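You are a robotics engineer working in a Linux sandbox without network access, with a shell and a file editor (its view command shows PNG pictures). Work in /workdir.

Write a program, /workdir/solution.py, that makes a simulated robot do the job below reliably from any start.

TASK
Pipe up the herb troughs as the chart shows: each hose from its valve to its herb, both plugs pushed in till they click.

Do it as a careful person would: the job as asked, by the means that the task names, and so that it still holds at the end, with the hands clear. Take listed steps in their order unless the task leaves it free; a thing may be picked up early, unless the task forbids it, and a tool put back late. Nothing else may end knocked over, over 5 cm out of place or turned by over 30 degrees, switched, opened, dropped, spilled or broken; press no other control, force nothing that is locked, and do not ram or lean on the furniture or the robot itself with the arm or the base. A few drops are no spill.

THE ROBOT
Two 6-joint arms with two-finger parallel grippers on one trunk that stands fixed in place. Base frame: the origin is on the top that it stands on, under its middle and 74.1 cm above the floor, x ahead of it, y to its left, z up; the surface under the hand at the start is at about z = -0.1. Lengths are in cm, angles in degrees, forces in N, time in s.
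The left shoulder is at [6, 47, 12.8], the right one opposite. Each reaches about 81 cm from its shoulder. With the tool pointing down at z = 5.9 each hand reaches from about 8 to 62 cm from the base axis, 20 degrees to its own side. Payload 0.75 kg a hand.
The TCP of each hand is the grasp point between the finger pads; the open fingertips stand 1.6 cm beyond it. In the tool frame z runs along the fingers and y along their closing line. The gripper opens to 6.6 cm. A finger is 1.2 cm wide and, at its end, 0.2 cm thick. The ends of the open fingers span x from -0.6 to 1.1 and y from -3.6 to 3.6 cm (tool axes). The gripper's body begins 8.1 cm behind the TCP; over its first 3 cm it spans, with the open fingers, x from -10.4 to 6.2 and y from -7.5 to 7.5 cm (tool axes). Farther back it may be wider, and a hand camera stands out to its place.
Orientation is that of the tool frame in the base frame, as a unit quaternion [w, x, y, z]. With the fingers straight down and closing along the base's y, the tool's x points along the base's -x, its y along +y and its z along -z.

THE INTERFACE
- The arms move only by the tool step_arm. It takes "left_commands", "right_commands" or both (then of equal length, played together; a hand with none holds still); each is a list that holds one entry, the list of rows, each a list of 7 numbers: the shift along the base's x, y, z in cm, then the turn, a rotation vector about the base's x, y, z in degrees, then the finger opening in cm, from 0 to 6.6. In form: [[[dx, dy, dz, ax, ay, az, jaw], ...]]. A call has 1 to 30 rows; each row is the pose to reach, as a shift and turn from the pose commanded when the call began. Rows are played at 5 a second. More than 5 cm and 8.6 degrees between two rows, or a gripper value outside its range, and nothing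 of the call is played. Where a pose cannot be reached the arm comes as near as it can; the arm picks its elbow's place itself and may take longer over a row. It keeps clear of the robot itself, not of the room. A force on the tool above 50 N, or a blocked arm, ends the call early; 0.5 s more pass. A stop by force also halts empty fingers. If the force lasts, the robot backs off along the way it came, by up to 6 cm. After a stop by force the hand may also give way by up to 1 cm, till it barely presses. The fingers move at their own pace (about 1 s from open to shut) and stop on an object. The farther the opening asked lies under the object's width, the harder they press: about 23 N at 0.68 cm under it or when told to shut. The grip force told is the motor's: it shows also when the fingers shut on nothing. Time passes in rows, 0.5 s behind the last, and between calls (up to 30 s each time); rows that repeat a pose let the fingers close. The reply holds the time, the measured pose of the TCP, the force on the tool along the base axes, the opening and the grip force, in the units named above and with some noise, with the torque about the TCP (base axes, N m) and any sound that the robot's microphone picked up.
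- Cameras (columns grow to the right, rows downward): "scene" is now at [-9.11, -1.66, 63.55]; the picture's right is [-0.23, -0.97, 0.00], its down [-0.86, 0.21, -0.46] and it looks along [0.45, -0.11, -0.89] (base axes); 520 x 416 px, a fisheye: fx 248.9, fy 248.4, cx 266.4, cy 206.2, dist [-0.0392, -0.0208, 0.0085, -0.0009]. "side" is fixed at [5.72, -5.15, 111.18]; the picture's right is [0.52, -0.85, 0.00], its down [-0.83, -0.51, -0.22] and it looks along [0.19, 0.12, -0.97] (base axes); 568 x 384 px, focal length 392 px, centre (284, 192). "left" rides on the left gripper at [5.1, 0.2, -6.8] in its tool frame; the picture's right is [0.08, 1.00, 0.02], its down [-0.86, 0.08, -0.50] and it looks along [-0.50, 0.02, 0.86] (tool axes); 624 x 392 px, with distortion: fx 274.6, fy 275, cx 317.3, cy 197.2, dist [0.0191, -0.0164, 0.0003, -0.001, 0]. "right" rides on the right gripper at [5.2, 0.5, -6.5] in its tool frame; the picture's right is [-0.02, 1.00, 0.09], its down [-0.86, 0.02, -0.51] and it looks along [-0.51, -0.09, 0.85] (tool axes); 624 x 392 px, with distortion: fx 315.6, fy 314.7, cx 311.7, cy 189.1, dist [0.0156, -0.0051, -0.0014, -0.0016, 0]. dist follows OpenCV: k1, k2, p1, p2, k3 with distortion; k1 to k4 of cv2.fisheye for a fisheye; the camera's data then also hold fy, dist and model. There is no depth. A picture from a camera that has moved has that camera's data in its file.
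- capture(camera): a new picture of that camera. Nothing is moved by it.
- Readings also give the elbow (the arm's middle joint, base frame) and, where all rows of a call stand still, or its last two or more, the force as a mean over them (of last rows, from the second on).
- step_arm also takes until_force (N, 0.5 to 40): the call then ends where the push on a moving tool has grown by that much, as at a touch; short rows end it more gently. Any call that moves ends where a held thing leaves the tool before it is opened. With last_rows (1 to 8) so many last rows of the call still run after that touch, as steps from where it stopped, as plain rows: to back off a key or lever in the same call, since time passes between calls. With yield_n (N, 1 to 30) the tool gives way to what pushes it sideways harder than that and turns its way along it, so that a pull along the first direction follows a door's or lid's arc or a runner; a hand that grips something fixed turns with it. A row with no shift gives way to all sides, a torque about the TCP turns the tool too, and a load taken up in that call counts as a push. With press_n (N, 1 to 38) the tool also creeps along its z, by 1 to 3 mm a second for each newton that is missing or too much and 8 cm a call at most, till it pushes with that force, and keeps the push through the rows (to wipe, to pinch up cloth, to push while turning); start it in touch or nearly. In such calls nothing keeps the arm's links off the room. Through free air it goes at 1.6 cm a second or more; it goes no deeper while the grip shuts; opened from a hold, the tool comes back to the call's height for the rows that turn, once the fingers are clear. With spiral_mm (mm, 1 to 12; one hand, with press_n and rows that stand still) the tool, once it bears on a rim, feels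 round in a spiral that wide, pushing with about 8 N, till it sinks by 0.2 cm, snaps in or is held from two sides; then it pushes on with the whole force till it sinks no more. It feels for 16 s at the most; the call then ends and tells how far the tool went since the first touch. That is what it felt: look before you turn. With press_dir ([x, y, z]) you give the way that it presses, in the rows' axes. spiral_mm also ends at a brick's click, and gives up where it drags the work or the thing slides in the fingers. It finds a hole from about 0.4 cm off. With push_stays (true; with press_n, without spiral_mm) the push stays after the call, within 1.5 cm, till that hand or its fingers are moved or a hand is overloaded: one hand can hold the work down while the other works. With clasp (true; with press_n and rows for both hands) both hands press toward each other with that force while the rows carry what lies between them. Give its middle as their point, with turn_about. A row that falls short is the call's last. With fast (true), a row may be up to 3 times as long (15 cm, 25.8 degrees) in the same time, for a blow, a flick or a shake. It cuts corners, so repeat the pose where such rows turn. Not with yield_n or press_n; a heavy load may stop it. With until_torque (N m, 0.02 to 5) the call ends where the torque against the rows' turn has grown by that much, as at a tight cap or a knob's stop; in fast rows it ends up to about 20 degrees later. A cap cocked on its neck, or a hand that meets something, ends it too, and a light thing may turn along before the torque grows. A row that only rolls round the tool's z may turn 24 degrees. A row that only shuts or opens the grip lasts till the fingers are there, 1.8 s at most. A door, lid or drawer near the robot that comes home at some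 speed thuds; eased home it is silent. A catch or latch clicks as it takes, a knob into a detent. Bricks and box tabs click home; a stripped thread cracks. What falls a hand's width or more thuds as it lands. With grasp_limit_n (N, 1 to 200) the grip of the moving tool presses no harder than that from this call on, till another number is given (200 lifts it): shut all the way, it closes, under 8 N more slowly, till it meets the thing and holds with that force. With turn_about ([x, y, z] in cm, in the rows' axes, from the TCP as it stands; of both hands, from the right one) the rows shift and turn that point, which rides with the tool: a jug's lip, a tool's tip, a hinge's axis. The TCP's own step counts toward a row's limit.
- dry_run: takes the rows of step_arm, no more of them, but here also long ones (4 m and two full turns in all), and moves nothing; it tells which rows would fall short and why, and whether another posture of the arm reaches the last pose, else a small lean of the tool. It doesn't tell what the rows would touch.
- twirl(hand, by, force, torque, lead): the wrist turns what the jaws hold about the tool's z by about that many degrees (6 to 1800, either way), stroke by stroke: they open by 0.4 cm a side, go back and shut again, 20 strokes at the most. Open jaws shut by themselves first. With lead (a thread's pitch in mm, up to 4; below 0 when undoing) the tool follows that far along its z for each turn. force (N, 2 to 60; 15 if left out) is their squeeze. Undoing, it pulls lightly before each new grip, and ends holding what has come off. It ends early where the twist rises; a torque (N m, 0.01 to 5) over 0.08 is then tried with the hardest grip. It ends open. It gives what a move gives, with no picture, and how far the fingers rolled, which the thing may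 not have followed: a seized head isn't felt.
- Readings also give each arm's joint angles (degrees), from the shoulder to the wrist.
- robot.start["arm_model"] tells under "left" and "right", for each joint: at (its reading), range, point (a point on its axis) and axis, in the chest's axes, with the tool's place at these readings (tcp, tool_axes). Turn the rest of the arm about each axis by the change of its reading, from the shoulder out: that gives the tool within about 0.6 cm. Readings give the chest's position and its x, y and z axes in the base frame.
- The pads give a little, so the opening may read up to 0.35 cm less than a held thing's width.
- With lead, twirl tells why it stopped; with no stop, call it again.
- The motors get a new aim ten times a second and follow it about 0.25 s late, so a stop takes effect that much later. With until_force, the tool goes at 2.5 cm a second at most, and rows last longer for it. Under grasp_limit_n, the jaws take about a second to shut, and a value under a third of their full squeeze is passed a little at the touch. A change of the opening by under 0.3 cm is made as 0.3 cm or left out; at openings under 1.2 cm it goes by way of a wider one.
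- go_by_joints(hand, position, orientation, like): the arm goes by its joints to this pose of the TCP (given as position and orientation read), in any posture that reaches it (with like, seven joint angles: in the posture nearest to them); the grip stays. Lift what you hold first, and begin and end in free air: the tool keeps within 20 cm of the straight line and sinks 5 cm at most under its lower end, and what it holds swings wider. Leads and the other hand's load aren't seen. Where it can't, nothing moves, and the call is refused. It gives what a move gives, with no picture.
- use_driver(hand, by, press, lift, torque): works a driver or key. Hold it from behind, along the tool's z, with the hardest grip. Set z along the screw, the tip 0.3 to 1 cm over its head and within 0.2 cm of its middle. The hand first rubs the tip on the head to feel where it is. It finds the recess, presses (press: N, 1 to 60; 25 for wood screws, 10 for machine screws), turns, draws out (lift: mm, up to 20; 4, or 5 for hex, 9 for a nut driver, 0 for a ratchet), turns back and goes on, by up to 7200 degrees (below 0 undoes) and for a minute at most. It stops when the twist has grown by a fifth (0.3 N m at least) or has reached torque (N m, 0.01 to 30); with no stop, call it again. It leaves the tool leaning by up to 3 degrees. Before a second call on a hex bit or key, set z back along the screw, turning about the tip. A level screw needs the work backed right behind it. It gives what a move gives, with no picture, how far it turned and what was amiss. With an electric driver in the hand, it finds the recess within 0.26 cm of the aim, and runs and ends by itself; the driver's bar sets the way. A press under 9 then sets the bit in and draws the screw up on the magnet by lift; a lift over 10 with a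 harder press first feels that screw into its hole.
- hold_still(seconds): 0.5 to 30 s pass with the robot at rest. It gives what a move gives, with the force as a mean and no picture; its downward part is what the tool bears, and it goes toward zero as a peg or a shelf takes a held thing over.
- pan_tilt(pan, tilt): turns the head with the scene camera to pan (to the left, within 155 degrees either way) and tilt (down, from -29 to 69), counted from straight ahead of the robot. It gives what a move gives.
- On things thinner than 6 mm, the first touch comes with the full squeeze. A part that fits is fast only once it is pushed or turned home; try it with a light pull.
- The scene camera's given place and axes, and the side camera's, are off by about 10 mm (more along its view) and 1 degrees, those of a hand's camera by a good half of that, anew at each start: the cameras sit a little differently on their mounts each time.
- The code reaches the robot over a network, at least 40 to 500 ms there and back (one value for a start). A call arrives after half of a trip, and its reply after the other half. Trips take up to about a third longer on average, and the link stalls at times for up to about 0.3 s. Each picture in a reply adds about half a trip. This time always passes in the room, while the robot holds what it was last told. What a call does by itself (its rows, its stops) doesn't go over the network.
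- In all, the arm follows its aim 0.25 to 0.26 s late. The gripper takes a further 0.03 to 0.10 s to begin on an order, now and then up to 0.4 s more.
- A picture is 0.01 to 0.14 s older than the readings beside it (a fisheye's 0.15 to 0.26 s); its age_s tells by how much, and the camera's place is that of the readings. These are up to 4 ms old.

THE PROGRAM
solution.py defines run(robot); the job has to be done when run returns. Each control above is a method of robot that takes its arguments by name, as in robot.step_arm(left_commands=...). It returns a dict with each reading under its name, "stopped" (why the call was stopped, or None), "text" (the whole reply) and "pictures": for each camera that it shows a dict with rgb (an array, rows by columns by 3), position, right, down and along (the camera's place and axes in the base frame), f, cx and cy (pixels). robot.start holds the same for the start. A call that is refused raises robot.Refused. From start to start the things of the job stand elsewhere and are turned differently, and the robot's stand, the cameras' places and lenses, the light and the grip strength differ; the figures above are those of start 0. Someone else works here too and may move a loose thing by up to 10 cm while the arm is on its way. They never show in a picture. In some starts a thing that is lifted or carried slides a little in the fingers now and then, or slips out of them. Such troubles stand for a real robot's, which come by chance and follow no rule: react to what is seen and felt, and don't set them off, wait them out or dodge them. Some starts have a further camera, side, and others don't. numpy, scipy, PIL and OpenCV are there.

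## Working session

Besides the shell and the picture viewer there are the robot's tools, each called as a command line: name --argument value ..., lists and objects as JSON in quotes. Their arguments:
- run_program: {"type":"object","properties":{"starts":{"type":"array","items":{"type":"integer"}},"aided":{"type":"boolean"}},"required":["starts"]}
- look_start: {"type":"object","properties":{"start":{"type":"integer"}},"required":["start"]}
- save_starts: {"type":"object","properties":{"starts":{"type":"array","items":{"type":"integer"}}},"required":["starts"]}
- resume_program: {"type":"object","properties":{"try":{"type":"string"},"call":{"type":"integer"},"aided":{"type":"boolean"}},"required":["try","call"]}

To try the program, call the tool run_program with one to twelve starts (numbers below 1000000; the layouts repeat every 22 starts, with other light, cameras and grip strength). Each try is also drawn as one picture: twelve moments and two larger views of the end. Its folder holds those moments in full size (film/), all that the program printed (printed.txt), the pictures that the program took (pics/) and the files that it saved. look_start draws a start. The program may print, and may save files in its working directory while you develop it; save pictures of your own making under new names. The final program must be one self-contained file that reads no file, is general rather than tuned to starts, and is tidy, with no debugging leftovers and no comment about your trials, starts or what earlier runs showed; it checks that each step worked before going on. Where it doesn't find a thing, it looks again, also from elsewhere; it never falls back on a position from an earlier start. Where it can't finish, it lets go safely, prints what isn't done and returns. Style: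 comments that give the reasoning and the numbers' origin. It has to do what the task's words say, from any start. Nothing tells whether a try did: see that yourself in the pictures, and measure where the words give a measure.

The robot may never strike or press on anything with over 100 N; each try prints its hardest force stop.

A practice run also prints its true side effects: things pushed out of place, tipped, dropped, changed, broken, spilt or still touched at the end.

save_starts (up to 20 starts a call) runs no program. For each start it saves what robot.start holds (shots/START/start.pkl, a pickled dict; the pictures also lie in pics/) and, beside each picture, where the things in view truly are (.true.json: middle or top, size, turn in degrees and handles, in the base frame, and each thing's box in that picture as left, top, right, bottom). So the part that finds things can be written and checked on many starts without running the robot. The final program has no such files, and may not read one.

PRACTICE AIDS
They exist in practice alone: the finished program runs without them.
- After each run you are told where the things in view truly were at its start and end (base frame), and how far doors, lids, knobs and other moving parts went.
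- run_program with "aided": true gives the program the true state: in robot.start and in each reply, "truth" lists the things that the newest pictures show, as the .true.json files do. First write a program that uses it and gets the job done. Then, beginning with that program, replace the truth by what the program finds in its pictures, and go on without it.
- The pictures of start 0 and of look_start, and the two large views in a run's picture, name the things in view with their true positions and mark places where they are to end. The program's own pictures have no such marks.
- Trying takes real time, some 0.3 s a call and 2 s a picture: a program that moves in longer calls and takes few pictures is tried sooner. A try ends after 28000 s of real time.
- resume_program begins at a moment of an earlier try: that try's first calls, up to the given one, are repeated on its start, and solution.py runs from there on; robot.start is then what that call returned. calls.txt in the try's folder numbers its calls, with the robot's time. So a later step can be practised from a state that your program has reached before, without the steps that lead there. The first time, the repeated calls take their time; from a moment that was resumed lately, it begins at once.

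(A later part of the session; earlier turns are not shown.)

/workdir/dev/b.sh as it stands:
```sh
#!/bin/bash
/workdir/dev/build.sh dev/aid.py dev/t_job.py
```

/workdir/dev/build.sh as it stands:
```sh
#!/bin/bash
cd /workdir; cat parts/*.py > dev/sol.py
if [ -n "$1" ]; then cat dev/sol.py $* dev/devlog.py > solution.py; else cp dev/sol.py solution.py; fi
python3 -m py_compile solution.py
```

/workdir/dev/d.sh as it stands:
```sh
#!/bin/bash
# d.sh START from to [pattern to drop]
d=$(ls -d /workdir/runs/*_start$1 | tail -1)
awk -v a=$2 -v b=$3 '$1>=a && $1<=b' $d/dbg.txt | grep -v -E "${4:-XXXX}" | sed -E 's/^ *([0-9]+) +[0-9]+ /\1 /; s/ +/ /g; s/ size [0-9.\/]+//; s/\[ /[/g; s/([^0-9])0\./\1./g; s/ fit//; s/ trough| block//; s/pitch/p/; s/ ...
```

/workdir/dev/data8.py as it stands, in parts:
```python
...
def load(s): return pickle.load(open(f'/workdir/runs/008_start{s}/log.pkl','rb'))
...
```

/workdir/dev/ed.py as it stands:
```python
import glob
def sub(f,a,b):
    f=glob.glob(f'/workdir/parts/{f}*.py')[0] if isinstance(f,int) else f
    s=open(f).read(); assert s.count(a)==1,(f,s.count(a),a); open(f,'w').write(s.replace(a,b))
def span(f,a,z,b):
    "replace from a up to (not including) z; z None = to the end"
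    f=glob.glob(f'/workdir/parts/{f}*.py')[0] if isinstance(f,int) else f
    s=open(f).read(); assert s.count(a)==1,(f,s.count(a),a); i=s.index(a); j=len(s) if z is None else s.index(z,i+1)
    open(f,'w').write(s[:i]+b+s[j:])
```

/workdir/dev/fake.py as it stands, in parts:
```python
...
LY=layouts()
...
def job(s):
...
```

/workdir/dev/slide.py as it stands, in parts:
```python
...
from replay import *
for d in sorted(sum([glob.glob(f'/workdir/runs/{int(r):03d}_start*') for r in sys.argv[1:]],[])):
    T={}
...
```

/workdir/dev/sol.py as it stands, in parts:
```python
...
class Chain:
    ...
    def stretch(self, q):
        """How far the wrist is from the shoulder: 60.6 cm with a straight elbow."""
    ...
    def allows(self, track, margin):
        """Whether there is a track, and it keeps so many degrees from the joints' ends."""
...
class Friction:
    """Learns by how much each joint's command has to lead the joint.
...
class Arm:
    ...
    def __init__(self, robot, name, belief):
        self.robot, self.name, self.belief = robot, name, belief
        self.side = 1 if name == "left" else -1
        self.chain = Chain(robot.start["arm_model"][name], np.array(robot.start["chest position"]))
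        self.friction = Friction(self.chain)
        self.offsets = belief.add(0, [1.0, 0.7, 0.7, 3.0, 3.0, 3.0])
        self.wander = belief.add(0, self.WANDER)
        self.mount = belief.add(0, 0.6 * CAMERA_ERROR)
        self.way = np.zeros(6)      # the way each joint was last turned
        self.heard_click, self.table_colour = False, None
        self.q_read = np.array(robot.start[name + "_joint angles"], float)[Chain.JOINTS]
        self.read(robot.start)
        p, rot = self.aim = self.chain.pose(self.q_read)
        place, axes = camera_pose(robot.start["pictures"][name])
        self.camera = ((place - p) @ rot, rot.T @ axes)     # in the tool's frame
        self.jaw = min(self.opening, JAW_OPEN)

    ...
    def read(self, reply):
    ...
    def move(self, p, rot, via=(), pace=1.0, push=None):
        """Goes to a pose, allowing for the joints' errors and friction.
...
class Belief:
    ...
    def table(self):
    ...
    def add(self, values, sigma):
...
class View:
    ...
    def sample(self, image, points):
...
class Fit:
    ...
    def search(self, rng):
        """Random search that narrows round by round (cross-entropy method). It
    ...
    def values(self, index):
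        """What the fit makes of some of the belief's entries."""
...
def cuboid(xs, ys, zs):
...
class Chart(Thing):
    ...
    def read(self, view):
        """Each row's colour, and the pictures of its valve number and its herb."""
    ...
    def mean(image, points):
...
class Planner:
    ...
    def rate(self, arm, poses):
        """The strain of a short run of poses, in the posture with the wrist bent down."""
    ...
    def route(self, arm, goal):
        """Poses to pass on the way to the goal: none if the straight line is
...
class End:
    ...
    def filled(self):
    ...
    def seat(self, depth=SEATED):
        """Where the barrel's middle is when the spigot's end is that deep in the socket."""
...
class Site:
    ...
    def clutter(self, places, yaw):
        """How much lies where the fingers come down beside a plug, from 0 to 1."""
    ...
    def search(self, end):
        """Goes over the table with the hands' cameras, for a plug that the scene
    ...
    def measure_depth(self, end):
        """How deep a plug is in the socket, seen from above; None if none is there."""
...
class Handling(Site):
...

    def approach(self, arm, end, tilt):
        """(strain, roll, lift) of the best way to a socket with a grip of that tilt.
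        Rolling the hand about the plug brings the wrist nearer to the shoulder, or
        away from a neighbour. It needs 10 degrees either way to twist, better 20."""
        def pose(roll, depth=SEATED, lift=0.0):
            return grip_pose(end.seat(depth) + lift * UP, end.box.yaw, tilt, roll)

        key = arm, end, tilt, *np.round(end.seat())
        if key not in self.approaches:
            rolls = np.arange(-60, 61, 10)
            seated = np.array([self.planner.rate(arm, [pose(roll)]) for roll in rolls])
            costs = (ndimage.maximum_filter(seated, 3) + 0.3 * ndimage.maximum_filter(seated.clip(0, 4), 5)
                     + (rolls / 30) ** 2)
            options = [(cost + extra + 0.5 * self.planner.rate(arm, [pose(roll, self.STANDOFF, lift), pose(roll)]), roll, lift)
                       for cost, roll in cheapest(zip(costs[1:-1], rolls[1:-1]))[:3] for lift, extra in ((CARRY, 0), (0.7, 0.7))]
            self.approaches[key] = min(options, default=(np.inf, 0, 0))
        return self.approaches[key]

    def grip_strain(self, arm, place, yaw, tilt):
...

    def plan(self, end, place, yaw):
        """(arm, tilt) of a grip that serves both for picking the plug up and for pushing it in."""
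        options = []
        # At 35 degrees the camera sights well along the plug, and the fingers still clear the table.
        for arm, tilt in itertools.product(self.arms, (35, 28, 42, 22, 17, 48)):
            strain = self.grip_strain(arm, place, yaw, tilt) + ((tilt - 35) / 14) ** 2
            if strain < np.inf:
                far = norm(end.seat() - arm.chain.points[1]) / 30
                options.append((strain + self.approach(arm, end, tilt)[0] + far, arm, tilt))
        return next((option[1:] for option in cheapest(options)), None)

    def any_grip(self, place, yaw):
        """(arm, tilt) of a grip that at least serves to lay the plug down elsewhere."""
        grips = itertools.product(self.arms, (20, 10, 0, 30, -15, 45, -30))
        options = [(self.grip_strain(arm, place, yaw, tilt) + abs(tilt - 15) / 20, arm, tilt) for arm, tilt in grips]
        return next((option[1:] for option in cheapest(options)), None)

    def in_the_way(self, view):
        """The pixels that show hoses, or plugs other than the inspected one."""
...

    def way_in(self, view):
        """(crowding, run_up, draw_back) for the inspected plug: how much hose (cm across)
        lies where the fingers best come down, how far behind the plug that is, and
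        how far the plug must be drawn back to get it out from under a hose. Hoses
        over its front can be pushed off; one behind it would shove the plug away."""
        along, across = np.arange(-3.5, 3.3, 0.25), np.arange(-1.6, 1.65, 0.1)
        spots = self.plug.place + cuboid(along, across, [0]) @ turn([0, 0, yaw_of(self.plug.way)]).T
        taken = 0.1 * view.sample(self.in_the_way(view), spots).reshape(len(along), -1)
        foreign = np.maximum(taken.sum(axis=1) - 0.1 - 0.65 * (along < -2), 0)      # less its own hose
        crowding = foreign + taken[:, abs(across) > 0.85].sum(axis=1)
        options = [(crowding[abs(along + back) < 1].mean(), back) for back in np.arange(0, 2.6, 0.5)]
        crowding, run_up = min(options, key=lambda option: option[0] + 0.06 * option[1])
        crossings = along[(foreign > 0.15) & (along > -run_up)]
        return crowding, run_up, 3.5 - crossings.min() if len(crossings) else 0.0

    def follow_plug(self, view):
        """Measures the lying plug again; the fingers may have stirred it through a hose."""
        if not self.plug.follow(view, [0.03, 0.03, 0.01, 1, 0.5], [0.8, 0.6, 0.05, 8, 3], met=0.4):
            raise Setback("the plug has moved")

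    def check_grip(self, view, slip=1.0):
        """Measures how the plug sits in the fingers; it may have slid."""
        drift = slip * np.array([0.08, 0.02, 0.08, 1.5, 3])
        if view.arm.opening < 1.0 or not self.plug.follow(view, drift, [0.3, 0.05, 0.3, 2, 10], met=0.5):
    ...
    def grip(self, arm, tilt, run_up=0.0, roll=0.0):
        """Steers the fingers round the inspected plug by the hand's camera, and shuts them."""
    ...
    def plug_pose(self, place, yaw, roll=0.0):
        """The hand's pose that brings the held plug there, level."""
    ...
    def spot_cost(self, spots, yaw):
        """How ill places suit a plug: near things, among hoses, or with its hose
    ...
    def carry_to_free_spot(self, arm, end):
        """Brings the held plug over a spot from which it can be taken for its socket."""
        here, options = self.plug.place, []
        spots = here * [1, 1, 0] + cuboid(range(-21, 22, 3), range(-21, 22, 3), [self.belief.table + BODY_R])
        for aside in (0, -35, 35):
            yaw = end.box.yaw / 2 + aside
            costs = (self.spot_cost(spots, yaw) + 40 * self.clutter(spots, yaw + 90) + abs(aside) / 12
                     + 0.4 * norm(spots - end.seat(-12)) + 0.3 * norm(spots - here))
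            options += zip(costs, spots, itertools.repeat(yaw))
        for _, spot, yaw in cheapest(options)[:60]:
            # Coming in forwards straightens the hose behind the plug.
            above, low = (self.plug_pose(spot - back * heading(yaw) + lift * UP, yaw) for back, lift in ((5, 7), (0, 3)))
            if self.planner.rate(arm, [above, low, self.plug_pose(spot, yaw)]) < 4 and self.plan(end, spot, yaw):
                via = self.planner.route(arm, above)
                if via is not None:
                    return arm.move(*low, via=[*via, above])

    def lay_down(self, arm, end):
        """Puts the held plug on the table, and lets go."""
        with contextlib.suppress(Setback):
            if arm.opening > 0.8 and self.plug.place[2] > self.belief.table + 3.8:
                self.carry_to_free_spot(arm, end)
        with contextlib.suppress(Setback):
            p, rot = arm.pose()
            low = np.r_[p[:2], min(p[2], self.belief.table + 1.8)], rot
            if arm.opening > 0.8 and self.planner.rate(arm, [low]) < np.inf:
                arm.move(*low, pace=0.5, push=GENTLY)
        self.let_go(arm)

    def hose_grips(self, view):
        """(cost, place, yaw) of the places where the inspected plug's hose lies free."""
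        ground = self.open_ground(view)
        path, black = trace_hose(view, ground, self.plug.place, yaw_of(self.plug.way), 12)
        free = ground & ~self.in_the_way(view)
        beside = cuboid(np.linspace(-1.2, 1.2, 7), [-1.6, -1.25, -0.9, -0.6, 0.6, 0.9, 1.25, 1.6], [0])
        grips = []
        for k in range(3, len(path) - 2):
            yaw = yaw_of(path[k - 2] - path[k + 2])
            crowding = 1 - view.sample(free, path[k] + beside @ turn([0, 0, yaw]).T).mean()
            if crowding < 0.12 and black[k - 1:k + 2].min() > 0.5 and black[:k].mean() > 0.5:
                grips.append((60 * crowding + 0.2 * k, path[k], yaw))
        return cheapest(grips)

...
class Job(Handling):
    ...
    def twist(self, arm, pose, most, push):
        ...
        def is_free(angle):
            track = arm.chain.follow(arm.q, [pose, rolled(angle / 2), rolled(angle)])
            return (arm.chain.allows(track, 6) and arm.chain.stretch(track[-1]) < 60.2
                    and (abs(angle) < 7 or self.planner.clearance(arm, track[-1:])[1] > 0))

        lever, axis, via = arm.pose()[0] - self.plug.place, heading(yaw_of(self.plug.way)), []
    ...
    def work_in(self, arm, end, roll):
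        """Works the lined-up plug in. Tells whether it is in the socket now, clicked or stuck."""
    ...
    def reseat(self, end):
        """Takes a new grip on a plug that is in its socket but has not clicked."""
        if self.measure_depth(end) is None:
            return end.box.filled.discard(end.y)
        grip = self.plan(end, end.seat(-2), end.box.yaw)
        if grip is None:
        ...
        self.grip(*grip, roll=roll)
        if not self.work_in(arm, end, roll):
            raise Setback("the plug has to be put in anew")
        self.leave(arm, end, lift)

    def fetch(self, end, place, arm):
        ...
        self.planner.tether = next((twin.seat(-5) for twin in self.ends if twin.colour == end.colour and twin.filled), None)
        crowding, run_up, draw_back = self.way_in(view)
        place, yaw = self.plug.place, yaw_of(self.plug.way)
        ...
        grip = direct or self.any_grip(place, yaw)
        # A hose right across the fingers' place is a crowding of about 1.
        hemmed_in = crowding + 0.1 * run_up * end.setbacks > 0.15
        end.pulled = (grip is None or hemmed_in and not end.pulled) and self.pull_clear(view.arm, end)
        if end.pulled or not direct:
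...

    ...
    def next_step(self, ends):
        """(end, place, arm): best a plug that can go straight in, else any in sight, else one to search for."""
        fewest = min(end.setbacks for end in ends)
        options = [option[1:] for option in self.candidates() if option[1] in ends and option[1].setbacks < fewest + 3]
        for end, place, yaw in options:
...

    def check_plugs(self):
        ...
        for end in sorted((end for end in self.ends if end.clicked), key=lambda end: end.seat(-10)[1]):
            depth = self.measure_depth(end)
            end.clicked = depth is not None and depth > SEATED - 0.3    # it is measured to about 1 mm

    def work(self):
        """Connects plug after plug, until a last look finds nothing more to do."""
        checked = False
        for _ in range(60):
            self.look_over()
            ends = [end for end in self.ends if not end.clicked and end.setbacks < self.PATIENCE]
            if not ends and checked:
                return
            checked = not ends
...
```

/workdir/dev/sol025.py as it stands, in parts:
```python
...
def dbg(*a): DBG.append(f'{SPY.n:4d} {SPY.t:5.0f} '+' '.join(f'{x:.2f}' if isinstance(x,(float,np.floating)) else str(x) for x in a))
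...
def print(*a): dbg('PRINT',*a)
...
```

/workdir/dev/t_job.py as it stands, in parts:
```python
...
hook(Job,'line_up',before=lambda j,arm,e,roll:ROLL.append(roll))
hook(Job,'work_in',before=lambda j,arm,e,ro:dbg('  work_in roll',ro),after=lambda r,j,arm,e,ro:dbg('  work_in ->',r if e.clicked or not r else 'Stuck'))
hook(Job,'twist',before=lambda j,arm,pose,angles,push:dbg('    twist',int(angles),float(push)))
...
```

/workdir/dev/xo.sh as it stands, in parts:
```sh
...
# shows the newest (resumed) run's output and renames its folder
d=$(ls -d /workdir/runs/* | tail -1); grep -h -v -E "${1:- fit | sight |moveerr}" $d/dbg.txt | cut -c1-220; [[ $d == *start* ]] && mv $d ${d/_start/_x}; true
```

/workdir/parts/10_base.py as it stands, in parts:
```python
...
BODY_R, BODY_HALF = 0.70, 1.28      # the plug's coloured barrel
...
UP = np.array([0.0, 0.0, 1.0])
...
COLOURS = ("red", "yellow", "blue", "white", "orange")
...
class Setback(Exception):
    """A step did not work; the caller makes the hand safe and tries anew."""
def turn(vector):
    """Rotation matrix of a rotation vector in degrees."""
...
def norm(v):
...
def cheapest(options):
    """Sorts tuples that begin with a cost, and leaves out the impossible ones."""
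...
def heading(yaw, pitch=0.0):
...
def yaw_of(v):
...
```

View /workdir/view/a.png

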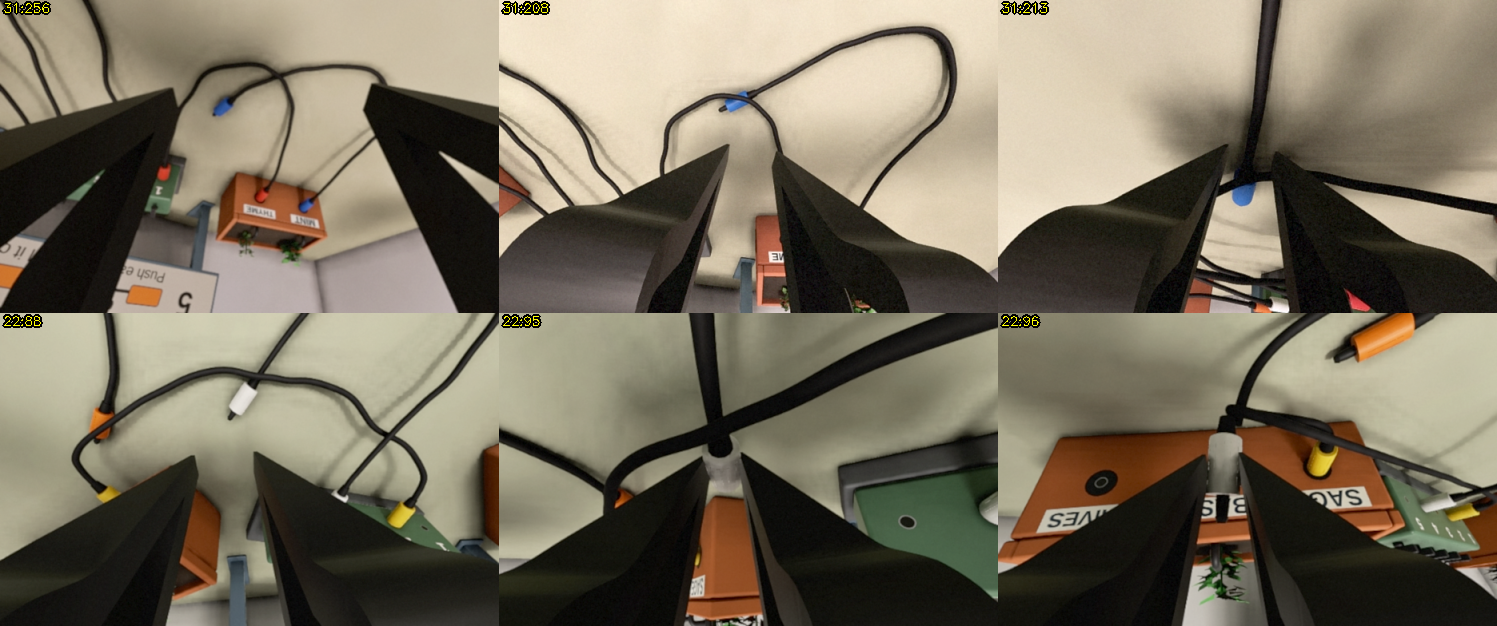

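```bash
cd /workdir && cat > dev/ways.py <<'E'
"""ways.py RUNS...: outcome of each crowded pick"""
import sys,glob,re
for r in sys.argv[1:]:
  for d in sorted(glob.glob(f'/workdir/runs/{int(r):03d}_start*')):
    out=[]
    for blk in open(d+'/dbg.txt').read().split('FETCH')[1:]:
        m=re.search(r'(\d+) +\d+  WAY (\w+) p(\d+) \[(.*?)\]',blk)
        if not m or int(m[1])>1000: continue
        v=[float(x) for x in m[4].split()]
        if not any(v) and 'PULL' not in blk and 'PRINT' not in blk.split('CONNECT')[0]: continue
        pre=blk.split('work_in roll')[0]; pr=re.search(r'PRINT .*?: (.*)',pre)
        out.append(f"{m[1]}{m[2][0]}"+str(v).replace(' ','').replace('0.0,','0,').replace('0.','.')+('P-' if re.search('PULL.*None',blk) else 'P' if 'PULL' in blk else '')+('C' if 'CONNECT' in blk else '')+('L' if 'LAY' in blk else '')+('!'+pr[1][-14:] if pr else ''))
    print(d[-11:],*out)
E
python3 dev/ways.py 25 33
```

```text
025_start22
025_start28 99y[0,0,1.5]C 211w[.01,2.5,5.0]C 311o[0,0,1.0]C 446r[.24,2.5,5.5]P!ds no free way
025_start39 105o[0,0,2.0]CL 208o[.09,0,.0]C 262w[0,0,1.0]CL 574r[.14,0,.0]!round the plug 697b[.03,2.5,5.0]P 714b[.05,2.5,5.25]C
033_start22 165w[.02,2.0,4.5]C 266w[.63,0,2.75]P-!plug has moved 423o[0,0,1.5]C 539w[.02,1.0,3.25]P 559w[.58,0,3.25]C 678r[.09,2.5,5.25]P
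033_start23 538b[0,0,1.75]C 587r[0,0,.0]L!in the fingers 664r[.09,0,.0]L 691r[.26,0,.0]P-!ken as it lies 700r[.2,0,.0]P-L 730r[.62,0,.0]P-!ken as it lies 739r[.66,0,.0]P-!ken as it lies
033_start25 457b[.32,0,3.25]P 475b[0,0,1.75]C 580r[.11,.5,3.25]!plug has moved 587r[.14,.5,3.25]P 604r[0,2.0,4.25]C
033_start31 52y[.15,0,.0]P 215o[0,0,.5]CL 267o[0,0,1.0]C 468r[.37,2.5,5.5]P 590b[.15,2.5,5.25]!round the plug 611b[0,2.0,4.0]P 746b[.16,2.5,5.5]P 791b[.01,0,.0]C
033_start35 113r[.01,1.0,3.5]C 491o[0,2.0,4.25]C 555y[.09,0,.25]C 610y[0,1.5,3.75]C
033_start39 118o[.01,0,1.75]CL 262o[.06,0,.0]CL 371w[0,1.5,3.75]CL 586y[.03,0,.0]C 813y[.23,0,.0]P
```

```bash
cd /workdir && python3 - <<'E'
import pickle,numpy as np
L=pickle.load(open('/workdir/runs/033_start39/log.pkl','rb'))['log']
for e in L:
    o=e.get('o',{})
    ks=[k for k in o if 'out of reach' in k]
    if ks:
        a=ks[0].split('_')[0] if '_' in ks[0] else list(e['kw'])[0].split('_')[0]
        print(e['n'],ks,o[ks[0]],o[a+'_joint angles'],o[a+'_position'],len(list(e['kw'].values())[0][0]), L[e['n']-3]['o'].get(a+'_joint angles'))
E
dev/d.sh 39 990 1006 " p[0-9]+ "
```

```text
1003 ['left hand out of reach, approached as far as the arm can'] row 7 (row 7: the arm can't take that pose from this posture; short by 0.3 cm and 5.0 degrees) [31.6, 11.3, 0.0, 122.2, 3.0, 5.4, 21.4] [45.62, 22.46, 5.33] 30 [37.4, 12.5, 0.0, 117.8, -45.5, 19.5, 64.4]
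1141 ['right hand out of reach, approached as far as the arm can'] row 1 (row 1: the arm can't take that pose from this posture; short by 0.0 cm and 3.0 degrees) [58.3, 22.5, 0.0, 99.4, -6.1, 55.4, 33.4] [30.33, -10.92, 2.53] 4 [58.9, 23.4, 0.0, 97.4, -4.9, 56.7, 24.5]
990 sight [.61 -.01 -.02] true [.58 -.02 -.02] y 0 p 0
990 twist -22 1.50
993 sight [.57 -.03 -.04] true [.5 .05 -.02] y -1 p 0
993 twist 22 2.00
996 sight [.58 -.01 -.03] true [.5 .09 -.02] y 0 p 0
996 twist -22 2.50
999 sight [.58 -.01 -.03] true [.53 -. -.04] y 0 p -3
999 twist 22 3.00
1002 sight [.56 -.03 -.04] true [.49 -.03 . ] y -1 p -2
1002 twist -22 3.50
1003 PRINT the red plug at the short: the left arm fell short of a pose
1003 work_in -> Stuck
1006 PRINT the red plug at the short: the plug is stuck short of the click
```

```bash
cd /workdir && python3 - <<'E'
import sys; sys.path.insert(0,'dev')
from ed import *
sub(60,'''            return (arm.chain.allows(track, 6) and arm.chain.stretch(track[-1]) < 60.2
''','''            return (arm.chain.allows(track, 6) and arm.chain.stretch(track[-1]) < 60.2
                    and abs(track[-1] - track[0]).max() < 45        # a nearly straight wrist would have to spin
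''')
sub(60,'''        key = arm, end, tilt, *np.round(end.seat())
''','''        key = arm, end, tilt, *np.round(end.seat()), *(other.filled for other in self.neighbours(end))
''')
sub(60,'''    def approach(self, arm, end, tilt):''','''    def neighbours(self, end):
        """The connections that are within a finger's reach of this one."""
        return [other for other in self.ends if other.box is end.box and 0 < abs(other.y - end.y) < 5]

    def approach(self, arm, end, tilt):''')
span(60,'''    def plan(self, end, place, yaw):''','''    def any_grip''','''    def grips_for(self, end):
        """(strain, arm, tilt) of the grips that serve for pushing the plug in, the easiest first.
        At 35 degrees the camera sights well along the plug, and the fingers still clear the table."""
        grips = itertools.product(self.arms, (35, 28, 42, 22, 17, 48))
        return cheapest((self.approach(arm, end, tilt)[0] + ((tilt - 35) / 14) ** 2
                         + norm(end.seat() - arm.shoulder) / 30, arm, tilt) for arm, tilt in grips)

    def plan(self, end, place, yaw):
        """(arm, tilt) of a grip that serves both for picking the plug up and for pushing it in.
        A strained arm shakes the box, so it had better hand the plug over to the other."""
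        grips = self.grips_for(end)
        options = [(strain + self.grip_strain(arm, place, yaw, tilt), arm, tilt)
                   for strain, arm, tilt in grips if strain < grips[0][0] + 2.5 + 3 * int(end.setbacks)]
        return next((option[1:] for option in cheapest(options)), None)

    def hindrance(self, end):
        """By how much the plug, once it is in, would strain the way to the free sockets beside it."""
        def strain():
            return sum(min([20] + [grip[0] for grip in self.grips_for(other)]) for other in free)

        free = [other for other in self.neighbours(end) if not other.filled]
        end.box.filled.add(end.y)
        hindered = strain()
        end.box.filled.discard(end.y)
        return hindered - strain()

''')
sub(20,'''        self.friction = Friction(self.chain)
''','''        self.shoulder, self.friction = self.chain.points[1], Friction(self.chain)
''')
span(60,'''    def way_in(self, view):''','''    def follow_plug''','''    def way_in(self, view):
        """(crowding, run_up, draw_back, crossed) for the inspected plug: how much hose (cm
        across) lies where the fingers best come down, how far behind the plug that is,
        how far the plug must be drawn back to get it out from under a hose, and whether
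        one crosses behind the fingers. Hoses over the plug's front can be pushed off;
        one behind it would shove the plug away."""
        along, across = np.arange(-4.5, 3.3, 0.25), np.arange(-1.6, 1.65, 0.1)
        spots = self.plug.place + cuboid(along, across, [0]) @ turn([0, 0, yaw_of(self.plug.way)]).T
        taken = 0.1 * view.sample(self.in_the_way(view), spots).reshape(len(along), -1)
        foreign = np.maximum(taken.sum(axis=1) - 0.1 - 0.65 * (along < -2), 0)      # less its own hose
        crowding = foreign + taken[:, abs(across) > 0.85].sum(axis=1)
        options = [(crowding[abs(along + back) < 1].mean(), back) for back in np.arange(0, 2.6, 0.5)]
        crowding, run_up = min(options, key=lambda option: option[0] + 0.06 * option[1])
        crossings = along[(foreign > 0.15) & (along > -run_up)]
        crossed = 0.25 * foreign[along <= -run_up].sum() > 0.5      # a whole crossing covers 1 square cm
        return crowding, run_up, 3.5 - crossings.min() if len(crossings) else 0.0, crossed

    def is_in_loop(self, place):
        """Whether a hose that is connected at both ends may reach there; the longest measures 49 cm."""
        spans = [[norm(end.seat(-3) - place) for end in self.ends if end.colour == colour and end.filled] for colour in COLOURS]
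        return any(len(span) == 2 and sum(span) < 49 for span in spans)

''')
span(60,'''        here, options = self.plug.place, []''','''    def lay_down''','''        here, options, drops = self.plug.place, [], []
        spots = here * [1, 1, 0] + cuboid(range(-24, 25, 3), range(-24, 25, 3), [self.belief.table + BODY_R])
        taker = next((grip[1] for grip in self.grips_for(end)), arm)
        far = np.maximum(norm(spots - taker.shoulder) - 54, 0)      # nearer, it can take a plug that points any way ahead
        for aside in (0, -35, 35):
            yaw = end.box.yaw / 2 + aside
            costs = (self.spot_cost(spots, yaw) + 40 * self.clutter(spots, yaw + 90) + abs(aside) / 12 + far
                     + 0.4 * norm(spots - end.seat(-12)) + 0.3 * norm(spots - here))
            options += zip(costs, spots, itertools.repeat(yaw))
        for cost, spot, yaw in cheapest(options)[:150]:
            # Coming in forwards straightens the hose behind the plug.
            poses = [self.plug_pose(spot - back * heading(yaw) + lift * UP, yaw) for back, lift in ((5, 7), (0, 3), (0, 0))]
            if len(drops) < 12 and self.planner.rate(arm, poses) < 4 and self.plan(end, spot, yaw):
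                # Let go, the plug may swing by some 30 degrees.
                drops.append((cost + sum(8 for swing in (-30, 30) if not self.plan(end, spot, yaw + swing)), *poses[:2]))
        for _, above, low in cheapest(drops):
            via = self.planner.route(arm, above)
            if via is not None:
                return arm.move(*low, via=[*via, above])

''')
sub(60,'if crowding < 0.12 and black','if crowding < 0.06 and black')
span(60,'''        if self.measure_depth(end) is None:
            return end.box''','''        if not self.work_in(arm, end, roll):
            raise Setback("the plug has to be put''','''        depth = self.measure_depth(end)
        end.box.filled.discard(end.y)       # for planning, its own plug is no obstacle
        if depth is None:
            return
        grips = [(arm, tilt, *self.approach(arm, end, tilt)[1:]) for _, arm, tilt in self.grips_for(end)]
        end.box.filled.add(end.y)
        if not grips:
            raise Setback("the socket cannot be reached")
        arm, tilt, roll, lift = grips[0]
        self.grip(arm, tilt, roll=roll)
''')
sub(60,'crowding, run_up, draw_back = self.way_in(view)','crowding, run_up, draw_back, crossed = self.way_in(view)')
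sub(60,'''        # A hose right across the fingers' place is a crowding of about 1.
        hemmed_in = crowding + 0.1 * run_up * end.setbacks > 0.15
''','''        # A hose right across the fingers' place is a crowding of about 1. A connected hose
        # that has come to lie on the sleeve would be carried along, and tug at its boxes.
        hemmed_in = (crowding + 0.1 * run_up * int(end.setbacks) > 0.1
                     or crossed and not end.setbacks and self.is_in_loop(place))
''')
sub(60,'''        fewest = min(end.setbacks for end in ends)
''','''        hindrances = [max(self.hindrance(end), 1.5) for end in ends]
        ends = [end for end, hindrance in zip(ends, hindrances) if hindrance == min(hindrances)]
        fewest = min(end.setbacks for end in ends)
''')
sub('/workdir/dev/devlog.py','''            s.n+=1
''','''            s.n+=1
            if s.n>1150: raise RuntimeError('call cap')
''')
E
dev/b.sh; cd dev; cat > o_ord.py <<'E'
from fake import *
for s in (list(map(int,sys.argv[1:])) or sorted(LY)):
    J=job(s); t=time.process_time(); out=[]
    ends=J.ends[:5]
    while ends:
        h=[max(J.hindrance(e),1.5) for e in ends]; ok=[e for e,x in zip(ends,h) if x==min(h)]
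        e=max(ok,key=J.hindrance); g=J.grips_for(e)
        out.append(f"{e.colour[0]}:{g[0][0]:.1f}{g[0][1].name[0]}{g[0][2]}/{J.approach(g[0][1],e,g[0][2])[1]}(h{J.hindrance(e):.1f},{len(ok)}/{len(ends)})" if g else e.colour[0]+':NONE'); e.box.filled.add(e.y); ends.remove(e)
    for e in J.ends[5:]:
        g=J.grips_for(e)
        if not g or g[0][0]>3.5: out.append(f"{e.colour[0]}{e.box.name[0]}:"+(f"{g[0][0]:.1f}{g[0][1].name[0]}{g[0][2]}/{J.approach(g[0][1],e,g[0][2])[1]}" if g else 'NONE'))
    print(s,*out,f'{time.process_time()-t:.0f}s')
E
python3 o_ord.py
```

```text
0 b:2.1l35/10(h0.9,4/5) o:1.8r35/0(h0.1,3/4) r:3.4l28/30(h0.0,2/3) y:3.3l22/0(h0.0,2/2) w:2.2l35/0(h0.0,1/1) 11s
1 w:2.6l35/-10(h1.5,4/5) b:2.3l35/0(h0.8,3/4) r:4.2l42/40(h0.0,2/3) y:3.2l35/10(h0.0,2/2) o:4.7l42/-10(h0.0,1/1) 11s
2 o:1.9r35/0(h0.1,5/5) y:2.3l35/0(h0.1,4/4) w:2.4r42/0(h0.5,3/3) r:1.9l35/0(h0.0,2/2) b:3.3l48/0(h0.0,1/1) 12s
3 w:2.2r35/-10(h1.1,5/5) b:2.2r35/0(h0.1,4/4) r:2.0l35/-10(h0.1,3/3) y:2.6r42/0(h0.0,2/2) o:3.7r42/-10(h0.0,1/1) 11s
4 r:1.9l35/0(h0.1,5/5) b:2.0r35/0(h0.2,4/4) y:2.6r42/0(h0.0,3/3) w:1.9r35/0(h0.0,2/2) o:1.9r35/0(h0.0,1/1) 12s
6 o:1.9r35/0(h0.3,5/5) y:2.0l35/0(h0.2,4/4) r:1.9l35/0(h0.0,3/3) b:2.5l42/0(h0.0,2/2) w:2.4r42/0(h0.0,1/1) yl:6.7r35/30 12s
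9 b:2.3r35/10(h0.5,4/5) r:3.0l35/-20(h0.0,3/4) y:2.7r42/0(h0.0,2/3) o:3.1r35/-20(h0.0,1/2) w:2.7r35/0(h0.0,1/1) 11s
11 b:2.0l35/0(h1.0,4/5) r:2.7l35/20(h0.0,3/4) y:3.2l35/10(h0.0,3/3) w:2.0l35/0(h0.0,2/2) o:2.0l35/0(h0.0,1/1) 12s
13 r:1.6l35/0(h0.0,5/5) y:1.7l35/0(h0.0,4/4) b:1.8l35/0(h0.0,3/3) w:2.0r35/0(h0.0,2/2) o:1.9r35/0(h0.0,1/1) 13s
17 w:2.3l35/10(h1.1,3/5) r:9.3l22/40(h0.0,2/4) y:3.5l28/30(h0.0,2/3) b:3.7l28/10(h0.0,2/2) o:2.2l35/0(h0.0,1/1) 11s
```

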